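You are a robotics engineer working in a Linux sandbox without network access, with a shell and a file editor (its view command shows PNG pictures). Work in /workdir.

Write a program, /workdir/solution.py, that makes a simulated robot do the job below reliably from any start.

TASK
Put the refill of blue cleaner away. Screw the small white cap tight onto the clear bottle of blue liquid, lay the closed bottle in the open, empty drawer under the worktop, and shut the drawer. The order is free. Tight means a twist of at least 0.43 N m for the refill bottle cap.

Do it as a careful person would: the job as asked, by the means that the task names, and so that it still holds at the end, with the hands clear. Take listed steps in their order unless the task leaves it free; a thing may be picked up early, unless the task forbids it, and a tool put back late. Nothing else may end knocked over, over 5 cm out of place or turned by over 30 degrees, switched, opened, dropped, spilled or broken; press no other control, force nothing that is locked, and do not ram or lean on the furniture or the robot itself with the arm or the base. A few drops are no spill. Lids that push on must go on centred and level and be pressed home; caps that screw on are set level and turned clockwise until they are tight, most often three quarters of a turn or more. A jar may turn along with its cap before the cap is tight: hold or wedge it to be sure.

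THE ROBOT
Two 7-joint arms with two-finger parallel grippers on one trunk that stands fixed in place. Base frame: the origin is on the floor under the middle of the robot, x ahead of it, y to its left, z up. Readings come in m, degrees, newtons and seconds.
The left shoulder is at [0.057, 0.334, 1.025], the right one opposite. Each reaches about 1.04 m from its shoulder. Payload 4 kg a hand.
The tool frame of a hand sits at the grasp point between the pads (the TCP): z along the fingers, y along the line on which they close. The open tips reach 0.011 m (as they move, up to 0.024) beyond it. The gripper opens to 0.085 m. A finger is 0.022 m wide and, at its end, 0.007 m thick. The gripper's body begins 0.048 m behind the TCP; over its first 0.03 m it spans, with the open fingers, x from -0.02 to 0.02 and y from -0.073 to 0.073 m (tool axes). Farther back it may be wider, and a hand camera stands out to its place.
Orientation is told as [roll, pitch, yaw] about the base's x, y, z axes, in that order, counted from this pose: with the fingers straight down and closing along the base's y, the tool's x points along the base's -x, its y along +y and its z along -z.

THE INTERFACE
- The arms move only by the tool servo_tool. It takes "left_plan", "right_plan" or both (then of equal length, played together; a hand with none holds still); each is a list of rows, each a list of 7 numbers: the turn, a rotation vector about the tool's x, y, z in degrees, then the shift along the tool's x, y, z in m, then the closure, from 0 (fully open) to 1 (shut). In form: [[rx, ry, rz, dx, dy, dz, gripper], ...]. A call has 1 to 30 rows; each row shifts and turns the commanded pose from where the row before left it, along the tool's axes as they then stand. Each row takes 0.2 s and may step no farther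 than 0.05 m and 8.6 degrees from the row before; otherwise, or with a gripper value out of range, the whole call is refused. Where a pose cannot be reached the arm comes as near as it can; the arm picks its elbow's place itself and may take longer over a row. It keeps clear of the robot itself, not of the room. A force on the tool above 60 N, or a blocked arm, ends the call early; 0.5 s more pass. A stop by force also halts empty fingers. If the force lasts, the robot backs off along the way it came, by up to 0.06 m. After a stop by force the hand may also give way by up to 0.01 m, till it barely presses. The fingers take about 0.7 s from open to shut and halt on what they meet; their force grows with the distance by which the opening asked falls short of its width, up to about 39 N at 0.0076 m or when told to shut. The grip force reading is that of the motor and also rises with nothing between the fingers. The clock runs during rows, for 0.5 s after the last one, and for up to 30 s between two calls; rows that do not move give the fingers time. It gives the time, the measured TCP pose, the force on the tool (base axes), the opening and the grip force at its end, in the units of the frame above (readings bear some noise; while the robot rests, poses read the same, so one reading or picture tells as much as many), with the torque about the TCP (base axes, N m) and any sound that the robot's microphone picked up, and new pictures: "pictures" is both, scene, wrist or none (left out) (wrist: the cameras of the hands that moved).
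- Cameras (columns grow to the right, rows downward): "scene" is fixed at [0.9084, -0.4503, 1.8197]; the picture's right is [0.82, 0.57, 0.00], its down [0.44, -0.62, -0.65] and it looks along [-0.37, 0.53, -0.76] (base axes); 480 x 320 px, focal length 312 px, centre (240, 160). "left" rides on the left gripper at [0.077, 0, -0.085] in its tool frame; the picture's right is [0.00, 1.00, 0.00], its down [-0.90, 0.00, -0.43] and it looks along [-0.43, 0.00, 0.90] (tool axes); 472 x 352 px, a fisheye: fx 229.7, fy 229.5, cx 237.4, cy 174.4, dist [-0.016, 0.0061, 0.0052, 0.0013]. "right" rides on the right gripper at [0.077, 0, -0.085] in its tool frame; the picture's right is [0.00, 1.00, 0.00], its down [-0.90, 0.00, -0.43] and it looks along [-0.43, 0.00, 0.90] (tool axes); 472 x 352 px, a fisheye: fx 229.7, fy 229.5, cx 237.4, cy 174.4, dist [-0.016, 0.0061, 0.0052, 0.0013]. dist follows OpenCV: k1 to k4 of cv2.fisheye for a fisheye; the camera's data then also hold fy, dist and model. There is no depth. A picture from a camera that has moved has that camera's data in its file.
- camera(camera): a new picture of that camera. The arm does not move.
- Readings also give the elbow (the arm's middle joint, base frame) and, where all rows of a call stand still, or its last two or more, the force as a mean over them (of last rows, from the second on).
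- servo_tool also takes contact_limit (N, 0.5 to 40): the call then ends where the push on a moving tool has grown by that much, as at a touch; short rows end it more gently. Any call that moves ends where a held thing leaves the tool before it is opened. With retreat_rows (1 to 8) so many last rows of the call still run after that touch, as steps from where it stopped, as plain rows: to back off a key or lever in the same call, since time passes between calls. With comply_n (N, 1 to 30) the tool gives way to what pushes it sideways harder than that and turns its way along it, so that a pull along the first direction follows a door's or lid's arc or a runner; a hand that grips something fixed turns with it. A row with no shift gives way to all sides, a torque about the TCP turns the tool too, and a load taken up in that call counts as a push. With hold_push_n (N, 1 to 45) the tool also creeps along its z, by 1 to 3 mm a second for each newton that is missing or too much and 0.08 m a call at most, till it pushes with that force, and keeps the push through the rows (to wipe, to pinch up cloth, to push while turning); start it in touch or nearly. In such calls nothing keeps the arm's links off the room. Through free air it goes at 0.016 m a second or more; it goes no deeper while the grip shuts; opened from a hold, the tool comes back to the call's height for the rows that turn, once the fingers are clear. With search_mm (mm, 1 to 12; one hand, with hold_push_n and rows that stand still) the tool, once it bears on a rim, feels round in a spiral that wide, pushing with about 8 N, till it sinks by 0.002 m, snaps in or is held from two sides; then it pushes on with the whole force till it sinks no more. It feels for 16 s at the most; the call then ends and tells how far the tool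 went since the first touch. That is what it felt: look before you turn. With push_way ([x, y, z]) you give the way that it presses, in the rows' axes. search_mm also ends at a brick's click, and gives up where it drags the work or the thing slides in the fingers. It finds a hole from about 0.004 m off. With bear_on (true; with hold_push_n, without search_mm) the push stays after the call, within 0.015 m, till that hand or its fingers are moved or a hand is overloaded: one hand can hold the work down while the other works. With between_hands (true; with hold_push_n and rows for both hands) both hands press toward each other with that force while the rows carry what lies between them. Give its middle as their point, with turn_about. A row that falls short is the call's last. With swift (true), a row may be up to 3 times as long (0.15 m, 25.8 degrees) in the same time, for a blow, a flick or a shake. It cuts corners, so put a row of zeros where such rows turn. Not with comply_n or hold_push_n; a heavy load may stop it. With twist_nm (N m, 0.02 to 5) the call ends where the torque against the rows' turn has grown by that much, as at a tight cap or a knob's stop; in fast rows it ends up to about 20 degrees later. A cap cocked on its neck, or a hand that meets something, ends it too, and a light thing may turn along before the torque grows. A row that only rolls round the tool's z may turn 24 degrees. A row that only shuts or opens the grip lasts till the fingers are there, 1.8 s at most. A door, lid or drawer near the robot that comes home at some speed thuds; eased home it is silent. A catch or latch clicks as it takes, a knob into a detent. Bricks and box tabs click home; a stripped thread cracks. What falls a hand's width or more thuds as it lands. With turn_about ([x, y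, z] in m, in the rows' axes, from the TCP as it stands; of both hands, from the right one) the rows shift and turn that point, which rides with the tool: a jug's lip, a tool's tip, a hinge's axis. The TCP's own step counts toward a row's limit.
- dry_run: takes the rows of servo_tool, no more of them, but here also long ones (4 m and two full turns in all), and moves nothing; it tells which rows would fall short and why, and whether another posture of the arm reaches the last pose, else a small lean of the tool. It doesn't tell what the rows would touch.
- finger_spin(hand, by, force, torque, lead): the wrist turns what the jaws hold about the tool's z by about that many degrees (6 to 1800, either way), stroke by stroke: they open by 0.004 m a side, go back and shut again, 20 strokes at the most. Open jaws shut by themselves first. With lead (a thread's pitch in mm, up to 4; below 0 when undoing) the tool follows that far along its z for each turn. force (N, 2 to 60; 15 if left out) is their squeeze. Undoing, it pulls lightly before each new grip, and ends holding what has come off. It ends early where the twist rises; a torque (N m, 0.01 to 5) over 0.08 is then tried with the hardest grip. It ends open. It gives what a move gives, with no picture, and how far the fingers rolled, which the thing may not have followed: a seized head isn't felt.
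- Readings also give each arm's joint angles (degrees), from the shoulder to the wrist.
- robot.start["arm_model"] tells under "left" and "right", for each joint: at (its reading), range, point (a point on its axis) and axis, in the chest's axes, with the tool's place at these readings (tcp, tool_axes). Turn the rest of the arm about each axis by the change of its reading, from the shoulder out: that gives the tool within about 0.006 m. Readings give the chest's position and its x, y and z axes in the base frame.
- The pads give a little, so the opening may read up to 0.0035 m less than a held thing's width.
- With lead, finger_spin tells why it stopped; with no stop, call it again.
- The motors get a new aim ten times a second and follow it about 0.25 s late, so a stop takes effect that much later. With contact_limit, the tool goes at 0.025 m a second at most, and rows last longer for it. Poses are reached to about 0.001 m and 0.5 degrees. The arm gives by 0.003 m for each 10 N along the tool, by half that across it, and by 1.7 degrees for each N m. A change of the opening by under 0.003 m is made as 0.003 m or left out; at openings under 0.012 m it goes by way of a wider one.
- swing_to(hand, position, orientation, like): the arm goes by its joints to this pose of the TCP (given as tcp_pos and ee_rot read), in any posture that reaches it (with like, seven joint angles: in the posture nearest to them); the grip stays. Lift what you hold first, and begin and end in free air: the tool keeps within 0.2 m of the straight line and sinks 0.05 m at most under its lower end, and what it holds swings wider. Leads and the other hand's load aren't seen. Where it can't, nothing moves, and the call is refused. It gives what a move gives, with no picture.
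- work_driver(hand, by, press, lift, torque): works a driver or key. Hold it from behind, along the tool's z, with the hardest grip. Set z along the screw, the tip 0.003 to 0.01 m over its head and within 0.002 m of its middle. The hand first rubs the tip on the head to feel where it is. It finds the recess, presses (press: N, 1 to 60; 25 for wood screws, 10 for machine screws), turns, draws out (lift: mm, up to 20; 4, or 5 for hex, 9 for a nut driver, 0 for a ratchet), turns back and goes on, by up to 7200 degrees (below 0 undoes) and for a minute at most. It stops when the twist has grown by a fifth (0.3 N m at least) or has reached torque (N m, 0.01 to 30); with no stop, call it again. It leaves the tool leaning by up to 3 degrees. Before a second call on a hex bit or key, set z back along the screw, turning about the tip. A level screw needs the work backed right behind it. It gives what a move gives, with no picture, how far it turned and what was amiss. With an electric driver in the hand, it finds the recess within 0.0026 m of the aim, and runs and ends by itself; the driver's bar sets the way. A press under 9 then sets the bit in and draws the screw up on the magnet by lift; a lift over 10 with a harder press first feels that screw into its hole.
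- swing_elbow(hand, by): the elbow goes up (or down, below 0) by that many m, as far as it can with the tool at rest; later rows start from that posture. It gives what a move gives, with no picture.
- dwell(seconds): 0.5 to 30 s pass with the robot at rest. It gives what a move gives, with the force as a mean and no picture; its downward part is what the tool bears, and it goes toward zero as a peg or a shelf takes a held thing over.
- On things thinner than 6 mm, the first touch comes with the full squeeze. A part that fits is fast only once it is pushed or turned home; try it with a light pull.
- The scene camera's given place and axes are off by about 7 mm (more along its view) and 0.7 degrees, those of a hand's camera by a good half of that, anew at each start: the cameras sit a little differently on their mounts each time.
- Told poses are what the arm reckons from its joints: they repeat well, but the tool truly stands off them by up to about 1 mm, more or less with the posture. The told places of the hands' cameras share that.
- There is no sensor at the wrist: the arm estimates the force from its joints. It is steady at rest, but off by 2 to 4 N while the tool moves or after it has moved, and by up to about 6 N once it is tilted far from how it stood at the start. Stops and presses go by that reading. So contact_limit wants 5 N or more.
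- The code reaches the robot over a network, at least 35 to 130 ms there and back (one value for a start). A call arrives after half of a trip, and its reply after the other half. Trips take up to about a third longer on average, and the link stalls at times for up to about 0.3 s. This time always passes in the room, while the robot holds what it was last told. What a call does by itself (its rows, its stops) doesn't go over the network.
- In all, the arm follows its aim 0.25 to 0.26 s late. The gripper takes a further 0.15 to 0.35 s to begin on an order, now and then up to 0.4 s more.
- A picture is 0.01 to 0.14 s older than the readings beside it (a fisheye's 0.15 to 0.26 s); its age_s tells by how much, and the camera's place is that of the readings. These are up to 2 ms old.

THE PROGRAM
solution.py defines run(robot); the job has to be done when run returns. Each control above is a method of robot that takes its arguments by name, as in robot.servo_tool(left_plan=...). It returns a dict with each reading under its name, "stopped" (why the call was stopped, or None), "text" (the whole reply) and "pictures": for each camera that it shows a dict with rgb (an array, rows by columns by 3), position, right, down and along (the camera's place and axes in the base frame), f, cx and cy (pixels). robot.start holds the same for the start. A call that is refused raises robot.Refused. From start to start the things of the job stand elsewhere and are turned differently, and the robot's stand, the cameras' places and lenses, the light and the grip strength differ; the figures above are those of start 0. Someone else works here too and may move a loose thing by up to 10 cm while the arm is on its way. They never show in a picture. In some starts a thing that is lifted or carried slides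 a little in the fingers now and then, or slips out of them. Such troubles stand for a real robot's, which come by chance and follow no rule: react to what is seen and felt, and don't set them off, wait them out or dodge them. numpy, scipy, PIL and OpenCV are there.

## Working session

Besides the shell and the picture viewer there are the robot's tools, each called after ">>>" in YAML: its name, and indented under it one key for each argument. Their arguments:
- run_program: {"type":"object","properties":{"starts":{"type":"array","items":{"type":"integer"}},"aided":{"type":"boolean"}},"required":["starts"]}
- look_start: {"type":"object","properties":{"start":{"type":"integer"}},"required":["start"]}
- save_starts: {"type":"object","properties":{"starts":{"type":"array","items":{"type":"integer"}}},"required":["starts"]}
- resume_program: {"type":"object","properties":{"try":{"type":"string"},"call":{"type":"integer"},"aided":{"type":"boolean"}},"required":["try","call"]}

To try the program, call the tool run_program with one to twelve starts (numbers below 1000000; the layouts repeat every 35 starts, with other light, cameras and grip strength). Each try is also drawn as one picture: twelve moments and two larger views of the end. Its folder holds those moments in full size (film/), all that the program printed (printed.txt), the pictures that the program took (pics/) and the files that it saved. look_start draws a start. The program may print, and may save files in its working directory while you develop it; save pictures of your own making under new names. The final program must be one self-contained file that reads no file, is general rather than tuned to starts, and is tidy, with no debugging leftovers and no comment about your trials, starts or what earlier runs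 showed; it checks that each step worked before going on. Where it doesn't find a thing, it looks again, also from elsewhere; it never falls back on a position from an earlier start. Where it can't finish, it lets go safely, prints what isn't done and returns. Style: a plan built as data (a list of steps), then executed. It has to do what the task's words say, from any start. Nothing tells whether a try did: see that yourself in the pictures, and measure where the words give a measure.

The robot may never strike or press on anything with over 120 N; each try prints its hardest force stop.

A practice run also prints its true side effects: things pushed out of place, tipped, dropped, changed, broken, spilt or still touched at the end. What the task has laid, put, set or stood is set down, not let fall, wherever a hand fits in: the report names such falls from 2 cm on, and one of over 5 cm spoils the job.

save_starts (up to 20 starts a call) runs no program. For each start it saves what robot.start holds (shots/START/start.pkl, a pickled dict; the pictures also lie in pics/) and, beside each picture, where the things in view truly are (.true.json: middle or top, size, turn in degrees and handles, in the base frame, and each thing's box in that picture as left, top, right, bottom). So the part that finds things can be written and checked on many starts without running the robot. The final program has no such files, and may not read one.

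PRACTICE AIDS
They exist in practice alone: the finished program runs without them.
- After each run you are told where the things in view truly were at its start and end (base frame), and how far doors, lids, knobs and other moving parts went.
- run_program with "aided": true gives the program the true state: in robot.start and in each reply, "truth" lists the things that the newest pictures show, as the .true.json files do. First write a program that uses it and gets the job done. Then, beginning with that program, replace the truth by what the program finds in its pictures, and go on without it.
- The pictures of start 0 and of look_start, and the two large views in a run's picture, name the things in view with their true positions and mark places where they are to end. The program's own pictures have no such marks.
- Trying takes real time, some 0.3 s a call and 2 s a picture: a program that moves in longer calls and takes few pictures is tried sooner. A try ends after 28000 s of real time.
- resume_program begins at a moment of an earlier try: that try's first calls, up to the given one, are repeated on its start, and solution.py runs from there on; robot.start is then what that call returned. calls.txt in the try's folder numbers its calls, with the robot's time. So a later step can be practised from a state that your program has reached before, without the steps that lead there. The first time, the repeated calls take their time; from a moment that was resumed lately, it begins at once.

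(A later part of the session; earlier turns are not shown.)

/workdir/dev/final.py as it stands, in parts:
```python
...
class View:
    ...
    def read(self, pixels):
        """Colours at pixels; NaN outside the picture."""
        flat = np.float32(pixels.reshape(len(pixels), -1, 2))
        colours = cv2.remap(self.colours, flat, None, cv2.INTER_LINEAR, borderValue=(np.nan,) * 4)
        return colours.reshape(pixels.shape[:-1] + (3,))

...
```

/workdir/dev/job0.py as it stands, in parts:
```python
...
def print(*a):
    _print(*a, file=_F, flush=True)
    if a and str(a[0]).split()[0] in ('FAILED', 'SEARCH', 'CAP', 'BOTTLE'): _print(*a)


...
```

```bash
cd /workdir && sed -n 1,430p dev/final.py
```

```text
"""Cap the refill bottle, lay it in the open drawer and shut the drawer.

The left hand takes the cap from above.  The right hand takes the bottle from the
side, stands it where both hands reach, holds it while the cap is screwed on, lays
it in the drawer and pushes the drawer shut.  Things are found by fitting their
outlines to the pictures.  Lengths are in m, angles in degrees, forces in N.
"""
import warnings
from collections import Counter, namedtuple

import cv2
import numpy as np
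from scipy.spatial.transform import Rotation

UP = np.array([0.0, 0.0, 1.0])
LEVEL = np.eye(3)[:2]

# The robot; its hand as balls (x, y, z, radius) in the tool frame.
UPPER_ARM, FOREARM, HAND = 0.421, 0.314, 0.3095
FULL_OPENING = 0.085
HAND_SHAPE = np.array([[0, 0.05, -0.05, 0.025], [0, -0.05, -0.05, 0.025], [0, 0, -0.11, 0.045],
                       [0, 0, -0.17, 0.047], [0.077, 0, -0.095, 0.035]])

# The furniture and the things; the bottle's profile as (radius, height).
WORKTOP, DRAWER_FLOOR = 0.91, 0.622
CAP_RADIUS, CAP_HEIGHT, CAP_OVERLAP = 0.0193, 0.016, 0.009
BOTTLE_RADIUS, BOTTLE_HEIGHT = 0.0365, 0.192
BOTTLE_PROFILE = [(0.0365, 0.005), (0.0365, 0.06), (0.0365, 0.127), (0.0295, 0.149), (0.0137, 0.171), (0.0137, 0.192)]
MOUTH = WORKTOP + BOTTLE_HEIGHT

# How the job is done.
CLEAR = MOUTH + 0.048                   # the left hand passes over the bottle at this height
CAP_IN_HAND = 0.017                     # the held cap's middle lies so far beyond the TCP
HIGH_GRIP, LOW_GRIP = 0.107, 0.068      # heights on the bottle: to keep it upright, to tip it
CAP_WIDTHS, BOTTLE_WIDTHS = (0.033, 0.044), (0.05, 0.075)
ENOUGH, AMPLE = 0.5, 0.85               # twists in N m, with room for the error of the arm's reading
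LEAST_TURN = 200                        # a cap that stops sooner sits askew
WAITING = (0.59, WORKTOP + 0.14)        # the right hand's distance from its shoulder, and its height
LOOKOUTS = [(-20, 0.5), (0, 0.42), (-38, 0.5), (-10, 0.58)]     # the left hand's azimuth and distance
SIDE_LOOKS = [0, 8, 16, 4, 12]          # the right hand's turn to the left from where it waits
ATTEMPTS = 6


class Setback(Exception):
    """A step did not work."""


# ---------------------------------------------------------------- geometry

def heading(azimuth):
    return np.array([np.cos(np.radians(azimuth)), np.sin(np.radians(azimuth)), 0.0])


def azimuth_of(vector):
    return float(np.degrees(np.arctan2(vector[1], vector[0])))


def at_height(point, z):
    return np.array([point[0], point[1], z])


def gap(a, b):
    """Distance between two points as seen from above."""
    return float(np.hypot(a[0] - b[0], a[1] - b[1]))


def turn(axis, degrees):
    return Rotation.from_rotvec(np.radians(degrees) * np.asarray(axis)).as_matrix()


def pointing(azimuth, dip):
    """Tool axes with the fingers along an azimuth, dipped, and the camera on top."""
    return turn(UP, azimuth) @ turn([0, 1, 0], 90 + dip) @ turn(UP, 180)


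FINGERS_DOWN = pointing(180, 90)


def room(poses, bottle):
    """The least distance between a hand in these poses and the standing bottle."""
    balls = np.array([place + HAND_SHAPE[:, :3] @ axes.T - bottle for place, axes in poses])
    radii, heights = np.transpose(BOTTLE_PROFILE)
    z = np.linspace(0, BOTTLE_HEIGHT, 25)
    aside = np.maximum(np.hypot(balls[..., :1], balls[..., 1:2]) - np.interp(z, heights, radii), 0)
    return float((np.hypot(aside, balls[..., 2:] - z) - HAND_SHAPE[:, 3:]).min())


# ---------------------------------------------------------------- seeing

class View:
    """A picture together with the camera that took it."""

    def __init__(self, picture, correction=0.0):
        self.colours = cv2.GaussianBlur(np.float32(picture["rgb"]), (0, 0), 0.8)
        self.axes = np.column_stack([picture["right"], picture["down"], picture["along"]])
        self.eye = np.array(picture["position"]) + correction
        self.focal = np.array([picture["f"], picture.get("fy", picture["f"])])
        self.centre = np.array([picture["cx"], picture["cy"]])
        self.fisheye = [*picture["dist"][::-1], 1.0] if picture.get("model") == "fisheye" else None

    def project(self, points):
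        local = (points - self.eye) @ self.axes
        radius = np.maximum(np.hypot(local[..., 0], local[..., 1]), 1e-9)
        if self.fisheye is None:
            scale = 1 / np.maximum(local[..., 2], 1e-3)
        else:
            angle = np.arctan2(radius, local[..., 2])
            scale = angle * np.polyval(self.fisheye, angle ** 2) / radius
        return local[..., :2] * scale[..., None] * self.focal + self.centre

    def read(self, pixels):
        """Colours at pixels; NaN outside the picture."""
        flat = np.float32(pixels.reshape(len(pixels), -1, 2))
        colours = cv2.remap(self.colours, flat, None, cv2.INTER_LINEAR, borderValue=(np.nan,) * 4)
        return colours.reshape(pixels.shape[:-1] + (3,))

    def steps(self, strokes, reach=1.0):
        """Colour step across strokes (rows of points): their left side less their right, as seen."""
        pixels = self.project(strokes)
        middles, ways = (pixels[..., 1:, :] + pixels[..., :-1, :]) / 2, np.diff(pixels, axis=-2)
        left = reach * ways[..., ::-1] * [1, -1] / np.maximum(np.linalg.norm(ways, axis=-1, keepdims=True), 1e-9)
        return np.nan_to_num(self.read(middles + left) - self.read(middles - left)).mean(axis=-2)

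    def edges(self, strokes):
        """The same, less what a smooth gradient would give."""
        return self.steps(strokes, 1.2) - self.steps(strokes, 3.6) / 3


def best_place(merit, near, ways, spans, grain, finest=0.0002):
    """The place with the highest merit within the spans along the given ways; and that merit."""
    spans = np.array(spans, float)
    while True:
        grid = np.meshgrid(*[np.arange(-span, span + grain / 2, grain) for span in spans])
        places = near + np.stack(grid, -1).reshape(-1, len(spans)) @ np.array(ways)
        merits = np.concatenate([merit(part) for part in np.array_split(places, len(places) // 2000 + 1)])
        near = places[merits.argmax()]
        if grain <= finest:
            return near, float(merits.max())
        spans, grain = np.minimum(spans, grain * 4 / 3), grain / 3


def found(thing, least, place, merit):
    if merit < least:
        raise Setback(f"{thing} is not to be seen where it was looked for")
    return place


def soften(strength, half):
    return strength / (strength + half)


def ring(radius, z, first=0.0, last=360.0, strokes=16, points=3):
    """A level circle or arc as strokes that have its inside on their left, seen from above."""
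    angles = np.radians(first + (last - first) * (np.arange(strokes)[:, None] + np.linspace(0, 1, points)) / strokes)
    return np.stack([radius * np.cos(angles), radius * np.sin(angles), np.full_like(angles, z)], -1)


def outline_merit(view, places, strokes):
    return soften(np.linalg.norm(view.edges(places[:, None, None] + strokes), axis=-1), 10.0).mean(-1)


def camera_error(shots):
    """How far a hand's camera sits from its told place (tool axes), by its open fingertips."""
    corners = np.array([(0.008, 0.0426, 0.011), (0, 0.0426, 0.011), (-0.008, 0.0426, 0.011),
                        (-0.011, 0.0426, 0.008), (-0.011, 0.0426, -0.006), (-0.011, 0.0426, -0.02)])
    tips = np.array([np.linspace(corners[i], corners[i + 1], 8)[::-side] * [1, side, 1]
                     for side in (1, -1) for i in (0, 1, 3, 4)])

    def merit(errors):
        steps = [view.steps(place + (tips - errors[:, None, None]) @ axes.T) for view, place, axes in shots]
        return np.sqrt(np.maximum(np.mean(steps, -1), 0)).mean((0, 2))
    return best_place(merit, np.zeros(3), np.eye(3), [0.012] * 3, 0.0015)[0]


def find_edge(view):
    """The worktop's front edge: the way into the worktop, and the distance from the robot."""
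    def merit(lines):
        inward = np.column_stack([np.cos(2 * lines[:, 0]), np.sin(2 * lines[:, 0]), 0 * lines[:, 0]])
        along = np.cross(inward, UP)
        middle = lines[:, 1:] * inward + (along @ view.eye)[:, None] * along + WORKTOP * UP
        marks = (np.arange(-6, 6)[:, None] + np.linspace(0, 1, 4)) * 0.07
        steps = view.steps(middle[:, None, None] + marks[..., None] * along[:, None, None], 2.0).mean(-1)
        return soften(np.maximum(steps, 0), 60.0).mean(-1)
    half_angle, distance = found("the worktop's edge", 0.25,
                                 *best_place(merit, np.array([0, 0.6]), np.eye(2), [0.8, 0.35], 0.004, 0.0005))
    return heading(np.degrees(2 * half_angle)), distance


def find_drawer(views, inward, distance):
    """The floor's point under the middle of the open drawer's front, by the top edges of front and sides."""
    frame = np.array([inward, np.cross(inward, UP), UP])
    lines = [((depth, -0.224, 0.735), (depth, 0.224, 0.735)) for depth in (0.0, 0.019)]
    lines += [((0.04, side, 0.707), (0.3, side, 0.707)) for side in (-0.192, -0.18, 0.18, 0.192)]
    strokes = np.array([np.linspace(a, b, 16) for a, b in lines]).reshape(-1, 4, 3) @ frame

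    def merit(places):
        return np.mean([outline_merit(view, places, strokes) for view in views], 0)
    near = np.array([distance - 0.35, 0.3, 0.0]) @ frame
    return found("the open drawer", 0.5, *best_place(merit, near, frame[:2], [0.12, 0.6], 0.004, 0.001))


def disc_merit(view, places):
    """How much the picture shows the cap's top at each place: plain and light, its rim sharp but for glare."""
    rim, inside = ring(CAP_RADIUS, CAP_HEIGHT), ring(0.55 * CAP_RADIUS, CAP_HEIGHT, strokes=8)
    steps = view.edges(places[:, None, None] + rim).mean(-1)
    sharp = soften(np.maximum(steps, -0.6 * steps), 5.0)
    glare = view.read(view.project(places[:, None] + rim[:, 1])).mean(-1) > 248
    weaker_half = np.sort(np.maximum(sharp, glare * sharp.mean(-1, keepdims=True)))[:, :8]
    pattern = np.linalg.norm(view.steps(places[:, None, None] + inside, 1.2), axis=-1)
    return weaker_half.mean(-1) - soften(pattern, 12.0).mean(-1)


def wall_merit(view, places):
    """The same for its wall, seen from the side: darker than the plain top and the plain worktop round it."""
    toward = (view.eye - places) * [1, 1, 0]
    toward /= np.linalg.norm(toward, axis=-1, keepdims=True)
    frames = np.stack([toward, np.cross(UP, toward), np.broadcast_to(UP, toward.shape)], 1)
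    parts = [ring(CAP_RADIUS, CAP_HEIGHT / 2, -50, 75, 5, 1), ring(0.45 * CAP_RADIUS, CAP_HEIGHT, strokes=6, points=1),
             np.vstack([ring(0.031, 0.0, -90, 120, 7, 1), ring(0.031, CAP_HEIGHT, 120, 270, 5, 1)])]
    wall, top, around = (view.read(view.project(places[:, None] + part[:, 0] @ frames)) for part in parts)
    shade = np.maximum(np.minimum(top.mean((1, 2)), around.mean((1, 2))) - wall.mean((1, 2)), 0)
    pattern = np.sqrt((wall.var(1) / 2 + top.var(1) + around.var(1)).mean(-1))
    return np.nan_to_num(soften(shade, pattern + 6) ** 3)


def spot_cap(above, aside, grid):
    """The cap's rough place on a grid over the worktop, by two cameras that need not quite agree."""
    total = 0.0
    for merit, view in ((disc_merit, above), (wall_merit, aside)):
        merits = np.maximum([merit(view, row) for row in grid], 0)
        total += cv2.dilate(merits, cv2.getStructuringElement(cv2.MORPH_ELLIPSE, (11, 11)))
    total = cv2.GaussianBlur(total, (0, 0), 2)
    return found("the cap", 0.3, grid.reshape(-1, 3)[total.argmax()], total.max())


def find_cap(view, near):
    """The cap on the worktop under the hand."""
    return found("the cap", 0.16, *best_place(lambda places: disc_merit(view, places), near, LEVEL, [0.02, 0.02],
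                                              (view.eye[2] - WORKTOP) / 220, 0.0004))


def fit_cap(view, near, ways, spans):
    """The middle of the lower rim of a level cap close under the camera."""
    front = azimuth_of(view.eye - near)
    strokes = np.vstack([ring(CAP_RADIUS, CAP_HEIGHT, points=4), ring(CAP_RADIUS, 0.0, front - 50, front + 50, 4, 4)])
    return found("the cap", 0.35, *best_place(lambda places: outline_merit(view, places, strokes),
                                              near, ways, spans, 0.0007))


def blueness(colours):
    return np.nan_to_num(colours[..., 2] - colours[..., :2].max(-1))


def blue_merit(view, places):
    """How much the picture shows a column of blue as wide as the bottle at each place."""
    side = np.cross(UP, places - view.eye)
    side /= np.linalg.norm(side, axis=-1, keepdims=True)
    across, z = np.meshgrid([-0.055, -0.022, 0.0, 0.022, 0.055], [0.012, 0.04, 0.07, 0.105])
    points = places[:, None, None] + across[..., None] * side[:, None, None] + z[..., None] * UP
    blue = np.clip((blueness(view.read(view.project(points))) - 6) / 25, 0, 1)
    return blue[..., 1:4].mean((1, 2)) - blue[..., ::4].mean((1, 2))


def find_bottle(views, near, ways, spans):
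    """The foot of the standing bottle, roughly, by its blue liquid."""
    return found("the bottle", 0.3, *best_place(lambda places: sum(blue_merit(view, places) for view in views),
                                                near, ways, spans, 0.008, 0.003))


def fit_bottle(view, near, span):
    """The foot of the standing bottle, by its flanks and the near rim of its base."""
    toward = at_height(view.eye - near, 0.0)
    distance, front = np.linalg.norm(toward), azimuth_of(toward)
    strokes = list(ring(BOTTLE_RADIUS - 0.0015, 0.001, front - 70, front + 70, 4, 6))
    for low, high in zip(BOTTLE_PROFILE, BOTTLE_PROFILE[1:]):
        radius, z = np.linspace(low, high, 14)[1:-1].reshape(2, 6, 2).transpose(2, 0, 1)
        slope = (high[0] - low[0]) / (high[1] - low[1])
        cosine = np.clip((radius + slope * (view.eye[2] - WORKTOP - z)) / distance, -1, 1)[..., None]
        for side in (1, -1):
            normal = (cosine * toward + side * np.sqrt(1 - cosine ** 2) * np.cross(UP, toward)) / distance
            strokes.extend(radius[..., None] * normal + z[..., None] * UP)

    def merit(places):
        return outline_merit(view, places, np.array(strokes)) * (blue_merit(view, places) > 0.1)
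    return found("the bottle", 0.35, *best_place(merit, near, LEVEL, [span, span], 0.001))


# ---------------------------------------------------------------- moving

class Arm:
    """One arm with its gripper and camera."""

    def __init__(self, robot, side, readings):
        self.robot, self.side, self.readings = robot, side, readings
        joints = np.array(robot.start["arm_model"][side]["point"])
        chest_axes = np.array(robot.start["chest axes"])
        self.shoulder = robot.start["chest position"] + at_height(joints[0], joints[1][2]) @ chest_axes
        self.closure = 0.0
        self.shots, self.camera_error = [], np.zeros(3)

    @property
    def place(self):
        return np.array(self.readings[f"{self.side}_tcp_pos"], float)

    @property
    def axes(self):
        return Rotation.from_euler("xyz", self.readings[f"{self.side}_ee_rot"], degrees=True).as_matrix() @ FINGERS_DOWN

    @property
    def width(self):
        return self.readings[f"{self.side}_width"]

    @property
    def roll(self):
        return self.readings[f"{self.side}_joint angles"][6]

    def holds(self, widths):
        return self.closure == 1.0 and widths[0] < self.width < widths[1]

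    def bearing(self, point):
        return azimuth_of(point - self.shoulder)

    def out(self, azimuth, distance, z):
        return at_height(self.shoulder + distance * heading(azimuth), z)

    def look(self, calibrate=False):
        """A new picture; to calibrate the camera by it, the fingers must be wide open."""
        picture = self.robot.camera(camera=self.side)["pictures"][self.side]
        if calibrate:
            self.shots.append((View(picture), self.place, self.axes))
            self.camera_error = camera_error(self.shots[-3:])
        return View(picture, self.axes @ self.camera_error)

    def call(self, control, **arguments):
        reply = getattr(self.robot, control)(**arguments)
        self.readings.update({"heard": None, **reply})
        return reply

    def play(self, rows, **options):
        """Run rows; returns why they were stopped, or None."""
        for first in range(0, len(rows), 30):
            plan = {f"{self.side}_plan": rows[first:first + 30]}
            stopped = self.call("servo_tool", **plan, **options)["stopped"]
            if stopped:
                return stopped
        return None

    def glide(self, place, axes=None, step=0.03, **options):
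        """Go straight toward a pose; returns why the arm was stopped, or None."""
        start = self.axes
        shift = place - self.place
        twist = np.zeros(3) if axes is None else Rotation.from_matrix(start.T @ axes).as_rotvec(degrees=True)
        count = int(max(np.linalg.norm(shift) / step, np.linalg.norm(twist) / 4)) + 1
        rows = [[*twist / count, *shift / count @ start @ turn(twist, i / count), self.closure] for i in range(count)]
        return self.play(np.array(rows).tolist(), **options)

    def move(self, place, axes=None, **options):
        """Go straight to a pose through free air."""
        self.arrive(place, self.axes if axes is None else axes, self.glide(place, axes, **options))

    def sweep(self, azimuth, distance, z):
        """Go round the shoulder, the hand level and pointing outward, no nearer than the elbow allows."""
        here = [self.bearing(self.place), gap(self.place, self.shoulder), self.place[2]]
        legs = int(abs(azimuth - here[0]) / 15) + 1
        for waypoint in np.linspace(here, [azimuth, max(distance, 0.575), z], legs + 1)[1:]:
            self.move(self.out(*waypoint), pointing(waypoint[0], 0))

    def touch(self, place, force):
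        """Go slowly toward a place, until the hand or what it holds meets something."""
        if not self.glide(place, step=0.003, contact_limit=force):
            raise Setback(f"the {self.side} hand met nothing where it should have")

    def arrive(self, place, axes, stopped):
        askew = np.degrees(Rotation.from_matrix(self.axes.T @ axes).magnitude())
        if stopped or np.linalg.norm(self.place - place) > 0.01 or askew > 8:
            raise Setback(f"the {self.side} hand did not get there ({stopped or 'out of reach'})")

    def posture(self, place, axes):
        """Joint angles for a pose, elbow up; None where the arm is too short or too long for it."""
        wrist = place - HAND * axes[:, 2] - self.shoulder
        cosine = (wrist @ wrist - UPPER_ARM ** 2 - FOREARM ** 2) / (2 * UPPER_ARM * FOREARM)
        if not -0.81 < cosine < 0.96:
            return None
        elbow = np.arccos(cosine)
        lift = (np.arctan2(np.hypot(*wrist[:2]), wrist[2])
                - np.arctan2(FOREARM * np.sin(elbow), UPPER_ARM + FOREARM * cosine))
        forearm = turn(UP, azimuth_of(wrist)) @ turn([0, 1, 0], np.degrees(lift + elbow))
        with warnings.catch_warnings(action="ignore"):
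            twist, bend, roll = Rotation.from_matrix(forearm.T @ axes @ turn(UP, 180)).as_euler("ZYZ", degrees=True)
        if axes[2, 2] > -0.6:
            twist, bend, roll = twist % 360 - 180, -bend, roll % 360 - 180
        mirror = 1 if self.side == "left" else -1
        return [-mirror * azimuth_of(wrist), np.degrees(lift), 0.0, np.degrees(elbow),
                mirror * twist, bend, mirror * roll]

    def reaches(self, place, axes):
        joints = self.posture(place, axes)
        return joints is not None and abs(joints[5]) < 114 and abs(joints[6]) < 165

    def from_above(self, place, yaw):
        """The steepest pose in reach at a place, or None: jaws level, yaw counted from the arm's bearing."""
        leaning = (pointing(self.bearing(place) + yaw, 90 + lean) for lean in sorted(range(-45, 46, 3), key=abs))
        return next(((place, axes) for axes in leaning if self.reaches(place, axes)), None)

    def swing(self, place, axes):
        """Go by the joints to a pose in free air."""
        with warnings.catch_warnings(action="ignore"):
            angles = Rotation.from_matrix(axes @ FINGERS_DOWN.T).as_euler("xyz", degrees=True)
        joints = self.posture(place, axes)
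        if joints is None:
            raise Setback(f"the {self.side} hand cannot reach that far")
        reply = self.call("swing_to", hand=self.side, position=place.tolist(), orientation=angles.tolist(),
                          like=[float(angle) for angle in joints])
        self.arrive(place, axes, reply["stopped"])

    def roll_to(self, angle):
        """Turn the left wrist's last joint to this angle."""
        count = int(abs(angle - self.roll) / 8) + 1
        self.play([[0.0, 0.0, float(angle - self.roll) / count, 0.0, 0.0, 0.0, self.closure]] * count)

    def twist(self):
        """The torque against a clockwise turn, in N m."""
        return float(-self.axes[:, 2] @ self.readings[f"{self.side}_torque"])

    def wring(self, twist):
        """Turn clockwise in small steps, until this twist lasts or for 45 degrees; returns the most that lasted."""
        offset, felt, most = max(self.twist(), 0.0), [0.0, 0.0], 0.0
        for _ in range(15):
            self.play([[0.0, 0.0, 3.0, 0.0, 0.0, 0.0, self.closure]])
            felt.append(self.twist() - offset)
```

```bash
cd /workdir && sed -n 431,900p dev/final.py
```

```text
            most = max(most, np.mean(felt[-3:]))
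            if most >= twist:
                break
        return most

    def grip(self, opening):
        self.closure = 1.0 - opening / FULL_OPENING
        self.play([[0.0] * 6 + [self.closure]])


# ---------------------------------------------------------------- the job

class Job:
    """What is known of the scene and of the work so far, and the steps of the job."""

    def __init__(self, robot):
        self.robot, self.readings = robot, dict(robot.start)
        self.left, self.right = Arm(robot, "left", self.readings), Arm(robot, "right", self.readings)
        self.origin = self.inward = self.along = self.front = None      # the worktop's edge over the drawer
        self.cap = self.bottle = None                                   # where they last stood
        self.yaw = self.cap_axes = None                                 # the cap's grip, from the arm's bearing
        self.way_back = []                                              # of the right hand, out of the drawer
        self.attempt = self.turned = 0
        self.ready = self.capped = self.tight = self.laid = self.shut = False

    def at(self, depth, along, z):
        """A point so far in from the worktop's edge and so far right of the drawer's middle."""
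        return at_height(self.origin + depth * self.inward + along * self.along, z)

    def grid(self, near, far, left, right, z, grain):
        """Rows of points over a level patch, its bounds counted in the same way."""
        depths, alongs = np.meshgrid(np.arange(near, far, grain), np.arange(left, right, grain))
        return self.at(0, 0, z) + depths[..., None] * self.inward + alongs[..., None] * self.along

    def depth(self, point):
        return float((point - self.origin) @ self.inward)

    def within_left_reach(self, distance, z):
        """The point near the worktop's edge at this distance from the left shoulder."""
        depth = 0.075 - self.depth(self.left.shoulder)
        along = np.sqrt(max(distance ** 2 - depth ** 2, 0.0))
        return at_height(self.left.shoulder + depth * self.inward + along * self.along, z)

    def scene(self):
        return View(self.robot.camera(camera="scene")["pictures"]["scene"])

    def overview(self):
        """A picture of the worktop from the left hand, from elsewhere at each attempt."""
        azimuth, distance = LOOKOUTS[self.attempt % len(LOOKOUTS)]
        self.left.swing(self.left.out(azimuth, distance, WORKTOP + 0.31), pointing(azimuth, 60))
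        return self.left.look()

    def side_view(self):
        """The same from the right hand, which then goes back to wait."""
        self.right.sweep(self.over_drawer() + SIDE_LOOKS[self.attempt % len(SIDE_LOOKS)], *WAITING)
        view = self.right.look()
        self.right.sweep(self.over_drawer(), *WAITING)
        return view

    def over_drawer(self):
        """The azimuth at which the right hand waits."""
        return self.right.bearing(self.at(-0.15, 0, 0))

    def sidestep(self):
        """0, 1, -1, 2, -2 and so on with each attempt, to look from elsewhere."""
        return -(-1) ** self.attempt * ((self.attempt + 1) // 2)

    def survey(self):
        view = self.overview()
        inward, distance = find_edge(view)
        drawer = find_drawer([view, self.right.look()], inward, distance)
        self.inward, self.along, self.front = inward, np.cross(inward, UP), drawer @ inward - distance
        self.origin = drawer - self.front * inward

    def level_right(self):
        azimuth = self.over_drawer() + 5 * self.sidestep()
        self.right.swing(self.right.out(azimuth, 0.5, WORKTOP + 0.31), pointing(azimuth, 60))
        self.right.swing(self.right.out(azimuth, *WAITING), pointing(azimuth, 0))
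        self.right.look(calibrate=True)
        self.ready = True

    # The bottle.

    def sight_bottle(self, *views):
        views = [self.scene(), self.right.look(), *views]
        return find_bottle(views, self.at(0.2, -0.1, WORKTOP), [self.inward, self.along], [0.19, 0.5])

    def grasp_bottle(self, height):
        """Take the standing bottle from the side, looking at it again on the way."""
        right = self.right
        right.sweep(right.bearing(self.bottle) - 5 * self.sidestep(), *WAITING)
        self.bottle = self.sight_bottle()
        for back, span in ((0.14, 0.04), (0.08, 0.02)):
            right.sweep(right.bearing(self.bottle), gap(self.bottle, right.shoulder) - back, WORKTOP + HIGH_GRIP)
            self.bottle = fit_bottle(right.look(calibrate=True), self.bottle, span)
        azimuth, distance = right.bearing(self.bottle), gap(self.bottle, right.shoulder)
        right.sweep(azimuth, distance - 0.06, WORKTOP + height)
        right.move(right.out(azimuth, distance + 0.002, WORKTOP + height), step=0.015)
        right.grip(0.0)
        if not right.holds(BOTTLE_WIDTHS):
            raise Setback("the bottle is not between the fingers")
        self.bottle = at_height(right.place, WORKTOP)

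    def carry_bottle(self, *goals):
        """Lift the bottle a little and carry it upright; a stretched arm draws it in as it lifts."""
        right = self.right
        z = right.place[2] + 0.02
        right.glide(right.out(right.bearing(right.place), min(gap(right.place, right.shoulder), 0.88), z), step=0.01)
        if not right.holds(BOTTLE_WIDTHS):
            raise Setback("the bottle slipped out")
        for goal in goals:
            right.move(at_height(goal, z), pointing(right.bearing(goal), 0), step=0.02)

    def stand_bottle(self):
        self.right.touch(self.right.place - 0.045 * UP, 6)
        self.bottle = at_height(self.right.place, WORKTOP)
        self.leave_bottle()

    def leave_bottle(self):
        right = self.right
        right.grip(FULL_OPENING)
        right.sweep(right.bearing(right.place), gap(right.place, right.shoulder) - 0.14, WORKTOP + HIGH_GRIP)

    def bottle_in_reach(self):
        return self.bottle is not None and gap(self.bottle, self.left.shoulder) < 0.58

    def bring_bottle(self):
        self.grasp_bottle(HIGH_GRIP)
        self.carry_bottle(self.within_left_reach(0.555, WORKTOP))
        self.stand_bottle()

    def hold_bottle(self):
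        self.grasp_bottle(HIGH_GRIP)

    # The cap.

    def way_to_cap(self, cap, yaw):
        """Poses from high over the cap down to the grip; None where one is out of reach."""
        poses = [self.left.from_above(cap + height * UP, yaw) for height in (0.27, 0.11, 0.06, 0.025)]
        if None in poses:
            return None
        axes = poses[-1][1]
        lowest_corner = 0.011 * abs(axes[2, 0])
        return [*poses[:-1], (cap + (CAP_HEIGHT / 2 + lowest_corner) * UP - CAP_IN_HAND * axes[:, 2], axes)]

    def choose_yaw(self):
        """Turn the hand clear of the bottle, upright if it can be, its jaws along the worktop's edge."""
        def merit(yaw):
            way = self.way_to_cap(self.cap, yaw)
            if way is None:
                return -np.inf
            lean = sum(abs(axes[2, 0]) for _, axes in way)
            liked = -heading(self.left.bearing(self.cap) + yaw + 50 * self.sidestep()) @ self.inward
            return min(room(way, self.bottle), 0.04) - 0.015 * lean + 0.005 * liked
        return max(range(0, 360, 10), key=merit)

    def make_room(self):
        away = (self.bottle - self.cap) / gap(self.bottle, self.cap)
        goal = self.cap + 0.14 * away
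        self.grasp_bottle(HIGH_GRIP)
        self.carry_bottle(goal + max(0.06 - self.depth(goal), 0.0) * self.inward)
        self.stand_bottle()

    def approach_cap(self, station):
        way = self.way_to_cap(self.cap, self.yaw)
        if way is None:
            raise Setback("the cap is out of reach")
        return way[station]

    def take_cap(self):
        left = self.left
        view = self.overview()
        self.bottle = self.sight_bottle(view)
        self.cap = spot_cap(view, self.side_view(), self.grid(-0.01, 0.3, -0.46, 0.28, WORKTOP, 0.002))
        if gap(self.cap, self.bottle) < BOTTLE_RADIUS:
            raise Setback("what looked like the cap is the bottle")
        self.yaw = self.choose_yaw()
        if room([self.approach_cap(-1)], self.bottle) < 0.005:
            self.make_room()
            raise Setback("the bottle stood too close to the cap")
        for station, go in enumerate((left.swing, left.move, left.move)):
            go(*self.approach_cap(station))
            view = left.look(calibrate=True)
            self.cap = find_cap(view, self.cap)
            bottle = self.sight_bottle(view)
            if gap(bottle, self.bottle) > 0.03 and room([self.approach_cap(-1)], bottle) < 0.005:
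                raise Setback("the bottle has come in the way")
        place, axes = self.approach_cap(-1)
        self.cap_axes = turn(UP, -left.bearing(place)) @ axes
        left.grip(0.066)
        left.move(place, axes, step=0.005, contact_limit=8)
        left.grip(0.0)
        if not left.holds(CAP_WIDTHS):
            raise Setback("the cap is not between the fingers")
        self.clear_left()

    def with_cap(self, place):
        """The pose at a place that keeps the cap level and the wrist rolled as when it took it."""
        return place, turn(UP, self.left.bearing(place)) @ self.cap_axes

    def clear_left(self):
        """Raise the left hand over the bottle and let it wait at the side, over the worktop."""
        left = self.left
        if left.place[2] < CLEAR - 0.01:
            over = at_height(left.place, CLEAR)
            left.move(*(left.from_above(over, self.yaw) or [over]))
        if left.holds(CAP_WIDTHS):
            left.move(*self.with_cap(self.within_left_reach(0.42, CLEAR + 0.03)))
        else:
            left.swing(left.out(0, 0.42, CLEAR + 0.07), pointing(0, 75))

    def held_cap(self):
        left = self.left
        near = left.place + CAP_IN_HAND * left.axes[:, 2] - CAP_HEIGHT / 2 * UP
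        return fit_cap(left.look(), near, left.axes.T, [0.008, 0.002, 0.009])

    def seat_cap(self):
        left = self.left
        left.move(*self.with_cap(at_height(self.bottle, CLEAR)), step=0.02)
        left.move(left.place + at_height(self.bottle, MOUTH + 0.007) - self.held_cap(), step=0.008)
        left.touch(left.place - 0.028 * UP, 6)
        if not left.holds(CAP_WIDTHS):
            raise Setback("the cap slipped out")
        if self.held_cap()[2] > MOUTH - CAP_OVERLAP / 2:
            left.play([[0.0] * 6 + [1.0]] * 3, hold_push_n=8, search_mm=7)
        cap = self.held_cap()
        if cap[2] > MOUTH - CAP_OVERLAP / 3 or gap(cap, self.bottle) > 0.01:
            raise Setback("the cap does not go over the neck")
        left.grip(0.06)
        self.capped, self.turned = True, 0

    def tighten_cap(self):
        """Spin the cap down, try it with a light pull, and wring it tight."""
        left = self.left
        left.grip(0.06)
        self.cap_axes = pointing(self.yaw, 90)
        if gap(left.place, self.bottle) > 0.02:
            left.swing(*left.from_above(at_height(self.bottle, CLEAR + 0.03), self.yaw))
        left.move(*self.with_cap(at_height(self.bottle, MOUTH + 0.016)), step=0.005)
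        left.grip(2 * CAP_RADIUS - 0.006)       # feels for the cap, but would spare a bare neck
        self.capped = left.width > 2 * CAP_RADIUS - 0.003
        left.grip(0.06)
        if not self.capped:
            raise Setback("the cap is not on the neck")
        roll = np.clip(left.roll, -120, 120)     # leaves the wrist room to wring
        reply = left.call("finger_spin", hand="left", by=720, force=20, torque=ENOUGH, lead=3)
        self.turned += reply["fingers rolled"]
        left.roll_to(roll)
        if "rose to the torque" not in str(reply["stopped"]):
            raise Setback("the cap has not come tight")
        if self.turned < LEAST_TURN:
            self.undo_cap()
            raise Setback("the cap jammed before it was down")
        left.grip(0.0)
        if self.cap_lifts():
            self.capped = False
            raise Setback("the cap has not taken the thread")
        if left.wring(AMPLE) < ENOUGH:
            raise Setback("a grip slips before the cap is tight")
        left.grip(0.07)
        self.tight = True
        self.clear_left()

    def cap_lifts(self):
        """Whether a light pull takes the gripped cap off the neck; if not, the hand goes back."""
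        left, start = self.left, self.left.place
        stopped = left.glide(start + 0.018 * UP, step=0.002, contact_limit=8)
        if stopped or left.place[2] < start[2] + 0.014:
            left.glide(start, step=0.002)
            return False
        return True

    def undo_cap(self):
        """Unscrew the cap, lift the hand and unwind its wrist."""
        left, roll = self.left, self.left.roll
        reply = left.call("finger_spin", hand="left", by=-720, force=20, torque=2 * AMPLE, lead=-3)
        self.capped, self.turned = "come off" not in str(reply["stopped"]), 0
        left.grip(0.06 if self.capped else 0.0)
        left.move(at_height(left.place, CLEAR))
        left.roll_to(roll)

    def put_cap_down(self):
        """Set a loose cap down where it was found, or beside the bottle if that stands there now."""
        left = self.left
        if self.capped or not left.holds(CAP_WIDTHS):
            return
        if gap(self.cap, self.bottle) < 0.1:
            self.cap = self.bottle + 0.11 * self.along
        self.cap += max(0.04 - self.depth(self.cap), 0.0) * self.inward
        self.yaw = self.choose_yaw()
        for station, go in enumerate((left.swing, left.move, left.move)):
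            go(*self.approach_cap(station))
        left.touch(left.place - 0.05 * UP, 6)
        left.grip(0.066)
        self.clear_left()

    # The drawer.

    def go_down(self, route):
        """Take the right hand along a route, and keep the way back."""
        for go, place, axes in route:
            self.way_back.append((go, self.right.place, self.right.axes))
            go(place, axes)

    def come_up(self):
        while self.way_back:
            go, place, axes = self.way_back[-1]
            go(place, axes)
            self.way_back.pop()

    def lies_in_drawer(self, view):
        """Whether the picture shows a bottle's worth of blue in the drawer."""
        points = self.grid(self.front + 0.03, -0.03, -0.17, 0.17, DRAWER_FLOOR + BOTTLE_RADIUS, 0.01)
        colours = view.read(view.project(points))
        blue = blueness(colours / np.nanmedian(colours, (0, 1))) > 0.1
        return blue.sum() * 0.01 ** 2 > 0.002

    def lay_bottle(self):
        right = self.right
        if right.holds(BOTTLE_WIDTHS):
            self.leave_bottle()
        self.grasp_bottle(LOW_GRIP)
        outside, inside = self.at(-0.12, 0, WORKTOP + 0.1), self.at(self.front + 0.164, 0, WORKTOP + 0.01)
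        down = pointing(azimuth_of(self.inward), 90)
        self.carry_bottle(self.at(0.06, -0.1, WORKTOP), outside)
        self.go_down([(right.move, outside, pointing(right.bearing(outside), 20)),
                      (right.swing, inside, pointing(right.bearing(inside), 70)),
                      (right.move, at_height(inside, DRAWER_FLOOR + 0.2), down),
                      (right.move, at_height(inside, DRAWER_FLOOR + 0.1), down)])
        for force in (10, 15, 20):      # a bottle that has tipped in the fingers meets the floor early
            right.touch(at_height(inside, DRAWER_FLOOR + 0.015), force)
            if right.place[2] < DRAWER_FLOOR + BOTTLE_RADIUS + 0.01:
                break
        right.grip(FULL_OPENING)
        right.move(at_height(inside, DRAWER_FLOOR + 0.2))
        self.laid = self.lies_in_drawer(right.look())
        self.come_up()

    def shut_drawer(self):
        right = self.right
        azimuth = azimuth_of(self.inward)
        right.closure = 1.0
        self.go_down([(right.move, self.at(-0.25, 0.08, 0.84), pointing(azimuth - 10, 25)),
                      (right.move, self.at(self.front - 0.07, 0.08, 0.82), pointing(azimuth, 35)),
                      (right.move, self.at(self.front - 0.07, 0.08, 0.7), pointing(azimuth, 35))])
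        self.way_back.append((right.move, right.place, right.axes))
        right.move(self.at(-0.04, 0.08, 0.7), pointing(azimuth, 25), step=0.015, contact_limit=25)
        right.touch(self.at(0.045, 0.08, 0.7), 15)
        if "click" not in str(self.readings["heard"]) and self.depth(right.place) < 0:
            raise Setback("the drawer stops short")
        self.way_back.clear()
        right.move(right.place - 0.1 * self.inward)
        right.closure = 0.0
        right.move(self.at(-0.2, 0.08, 0.85))
        self.shut = True

    # After a setback.

    def regroup(self):
        """Stand the bottle down and withdraw both hands; a loose cap stays in the left one."""
        left, right = self.left, self.right
        if not self.ready:
            return
        if left.closure == 1.0 and not left.holds(CAP_WIDTHS) and gap(left.place, self.bottle) < 0.02:
            self.capped = True          # it may have dropped onto the neck; the fingers will tell
        if self.capped or not left.holds(CAP_WIDTHS):
            left.grip(FULL_OPENING)
        self.clear_left()
        was_down = bool(self.way_back)
        self.come_up()
        if right.holds(BOTTLE_WIDTHS):
            if was_down or self.depth(right.place) < 0.02:
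                goal = self.within_left_reach(0.555, WORKTOP + LOW_GRIP + 0.03)
                right.move(goal, pointing(right.bearing(goal), 0), step=0.02)
            self.stand_bottle()
        else:
            self.leave_bottle()
        right.sweep(self.over_drawer(), *WAITING)
        if self.tight and not self.laid:
            self.laid = self.lies_in_drawer(self.scene())


Step = namedtuple("Step", "aim action done")

PLAN = [
    Step("find the worktop and the drawer", Job.survey, lambda job: job.origin is not None),
    Step("point the right hand at the worktop", Job.level_right, lambda job: job.ready),
    Step("pick up the cap", Job.take_cap, lambda job: job.capped or job.left.holds(CAP_WIDTHS)),
    Step("stand the bottle where both hands reach", Job.bring_bottle, lambda job: job.tight or job.bottle_in_reach()),
    Step("hold the bottle", Job.hold_bottle, lambda job: job.tight or job.right.holds(BOTTLE_WIDTHS)),
    Step("set the cap on the neck", Job.seat_cap, lambda job: job.capped),
    Step("screw the cap tight", Job.tighten_cap, lambda job: job.tight),
    Step("lay the bottle in the drawer", Job.lay_bottle, lambda job: job.laid),
    Step("shut the drawer", Job.shut_drawer, lambda job: job.shut),
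]


def run(robot):
    """Do the first step that is not done, until none is left or one has failed too often."""
    job, failures, upset = Job(robot), Counter(), False

    def undone():
        return [step for step in PLAN if not step.done(job)]

    while undone() and max(failures.values(), default=0) < ATTEMPTS:
        step = undone()[0]
        try:
            if upset:
                job.regroup()
                upset = False
                continue
            job.attempt = failures[step]
            step.action(job)
            if set(undone()) & set(PLAN[:PLAN.index(step) + 1]):
                raise Setback("the check after it failed")
        except (Setback, robot.Refused) as why:
            print(f"Could not {step.aim}: {why}.")
            failures[step] += 1
            upset = True
    if not undone():
        print("The bottle is capped and lies in the shut drawer.")
        return
    for let_go in (job.regroup, job.put_cap_down):
        try:
            let_go()
        except (Setback, robot.Refused) as why:
            print(f"Could not let go and withdraw: {why}.")
    print("Not done: " + "; ".join(step.aim for step in undone()) + ".")
```

```bash
cd /workdir && awk 'length>120 {print FILENAME": "FNR": "length}' dev/final.py; python - <<'E'
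import ast,re
src=open('dev/final.py').read()
t=ast.parse(src)
names=set()
for n in ast.walk(t):
    if isinstance(n,(ast.FunctionDef,ast.ClassDef)): names.add(n.name)
for n in t.body:
    if isinstance(n,ast.Assign):
        for x in ast.walk(n.targets[0]):
            if isinstance(x,ast.Name): names.add(x.id)
for k in sorted(names):
    c=len(re.findall(r'\b'+k+r'\b',src))
    if c<2: print('unused',k)
E
python -m pyflakes dev/final.py 2>&1 | head; grep -n "open(\|truth\|pickle\|savez\|imwrite" dev/final.py; python --version; cp dev/final.py solution.py; wc -l solution.py
```

```text
unused run
python3.13: No module named pyflakes
Python 3.13.15
858 solution.py
```

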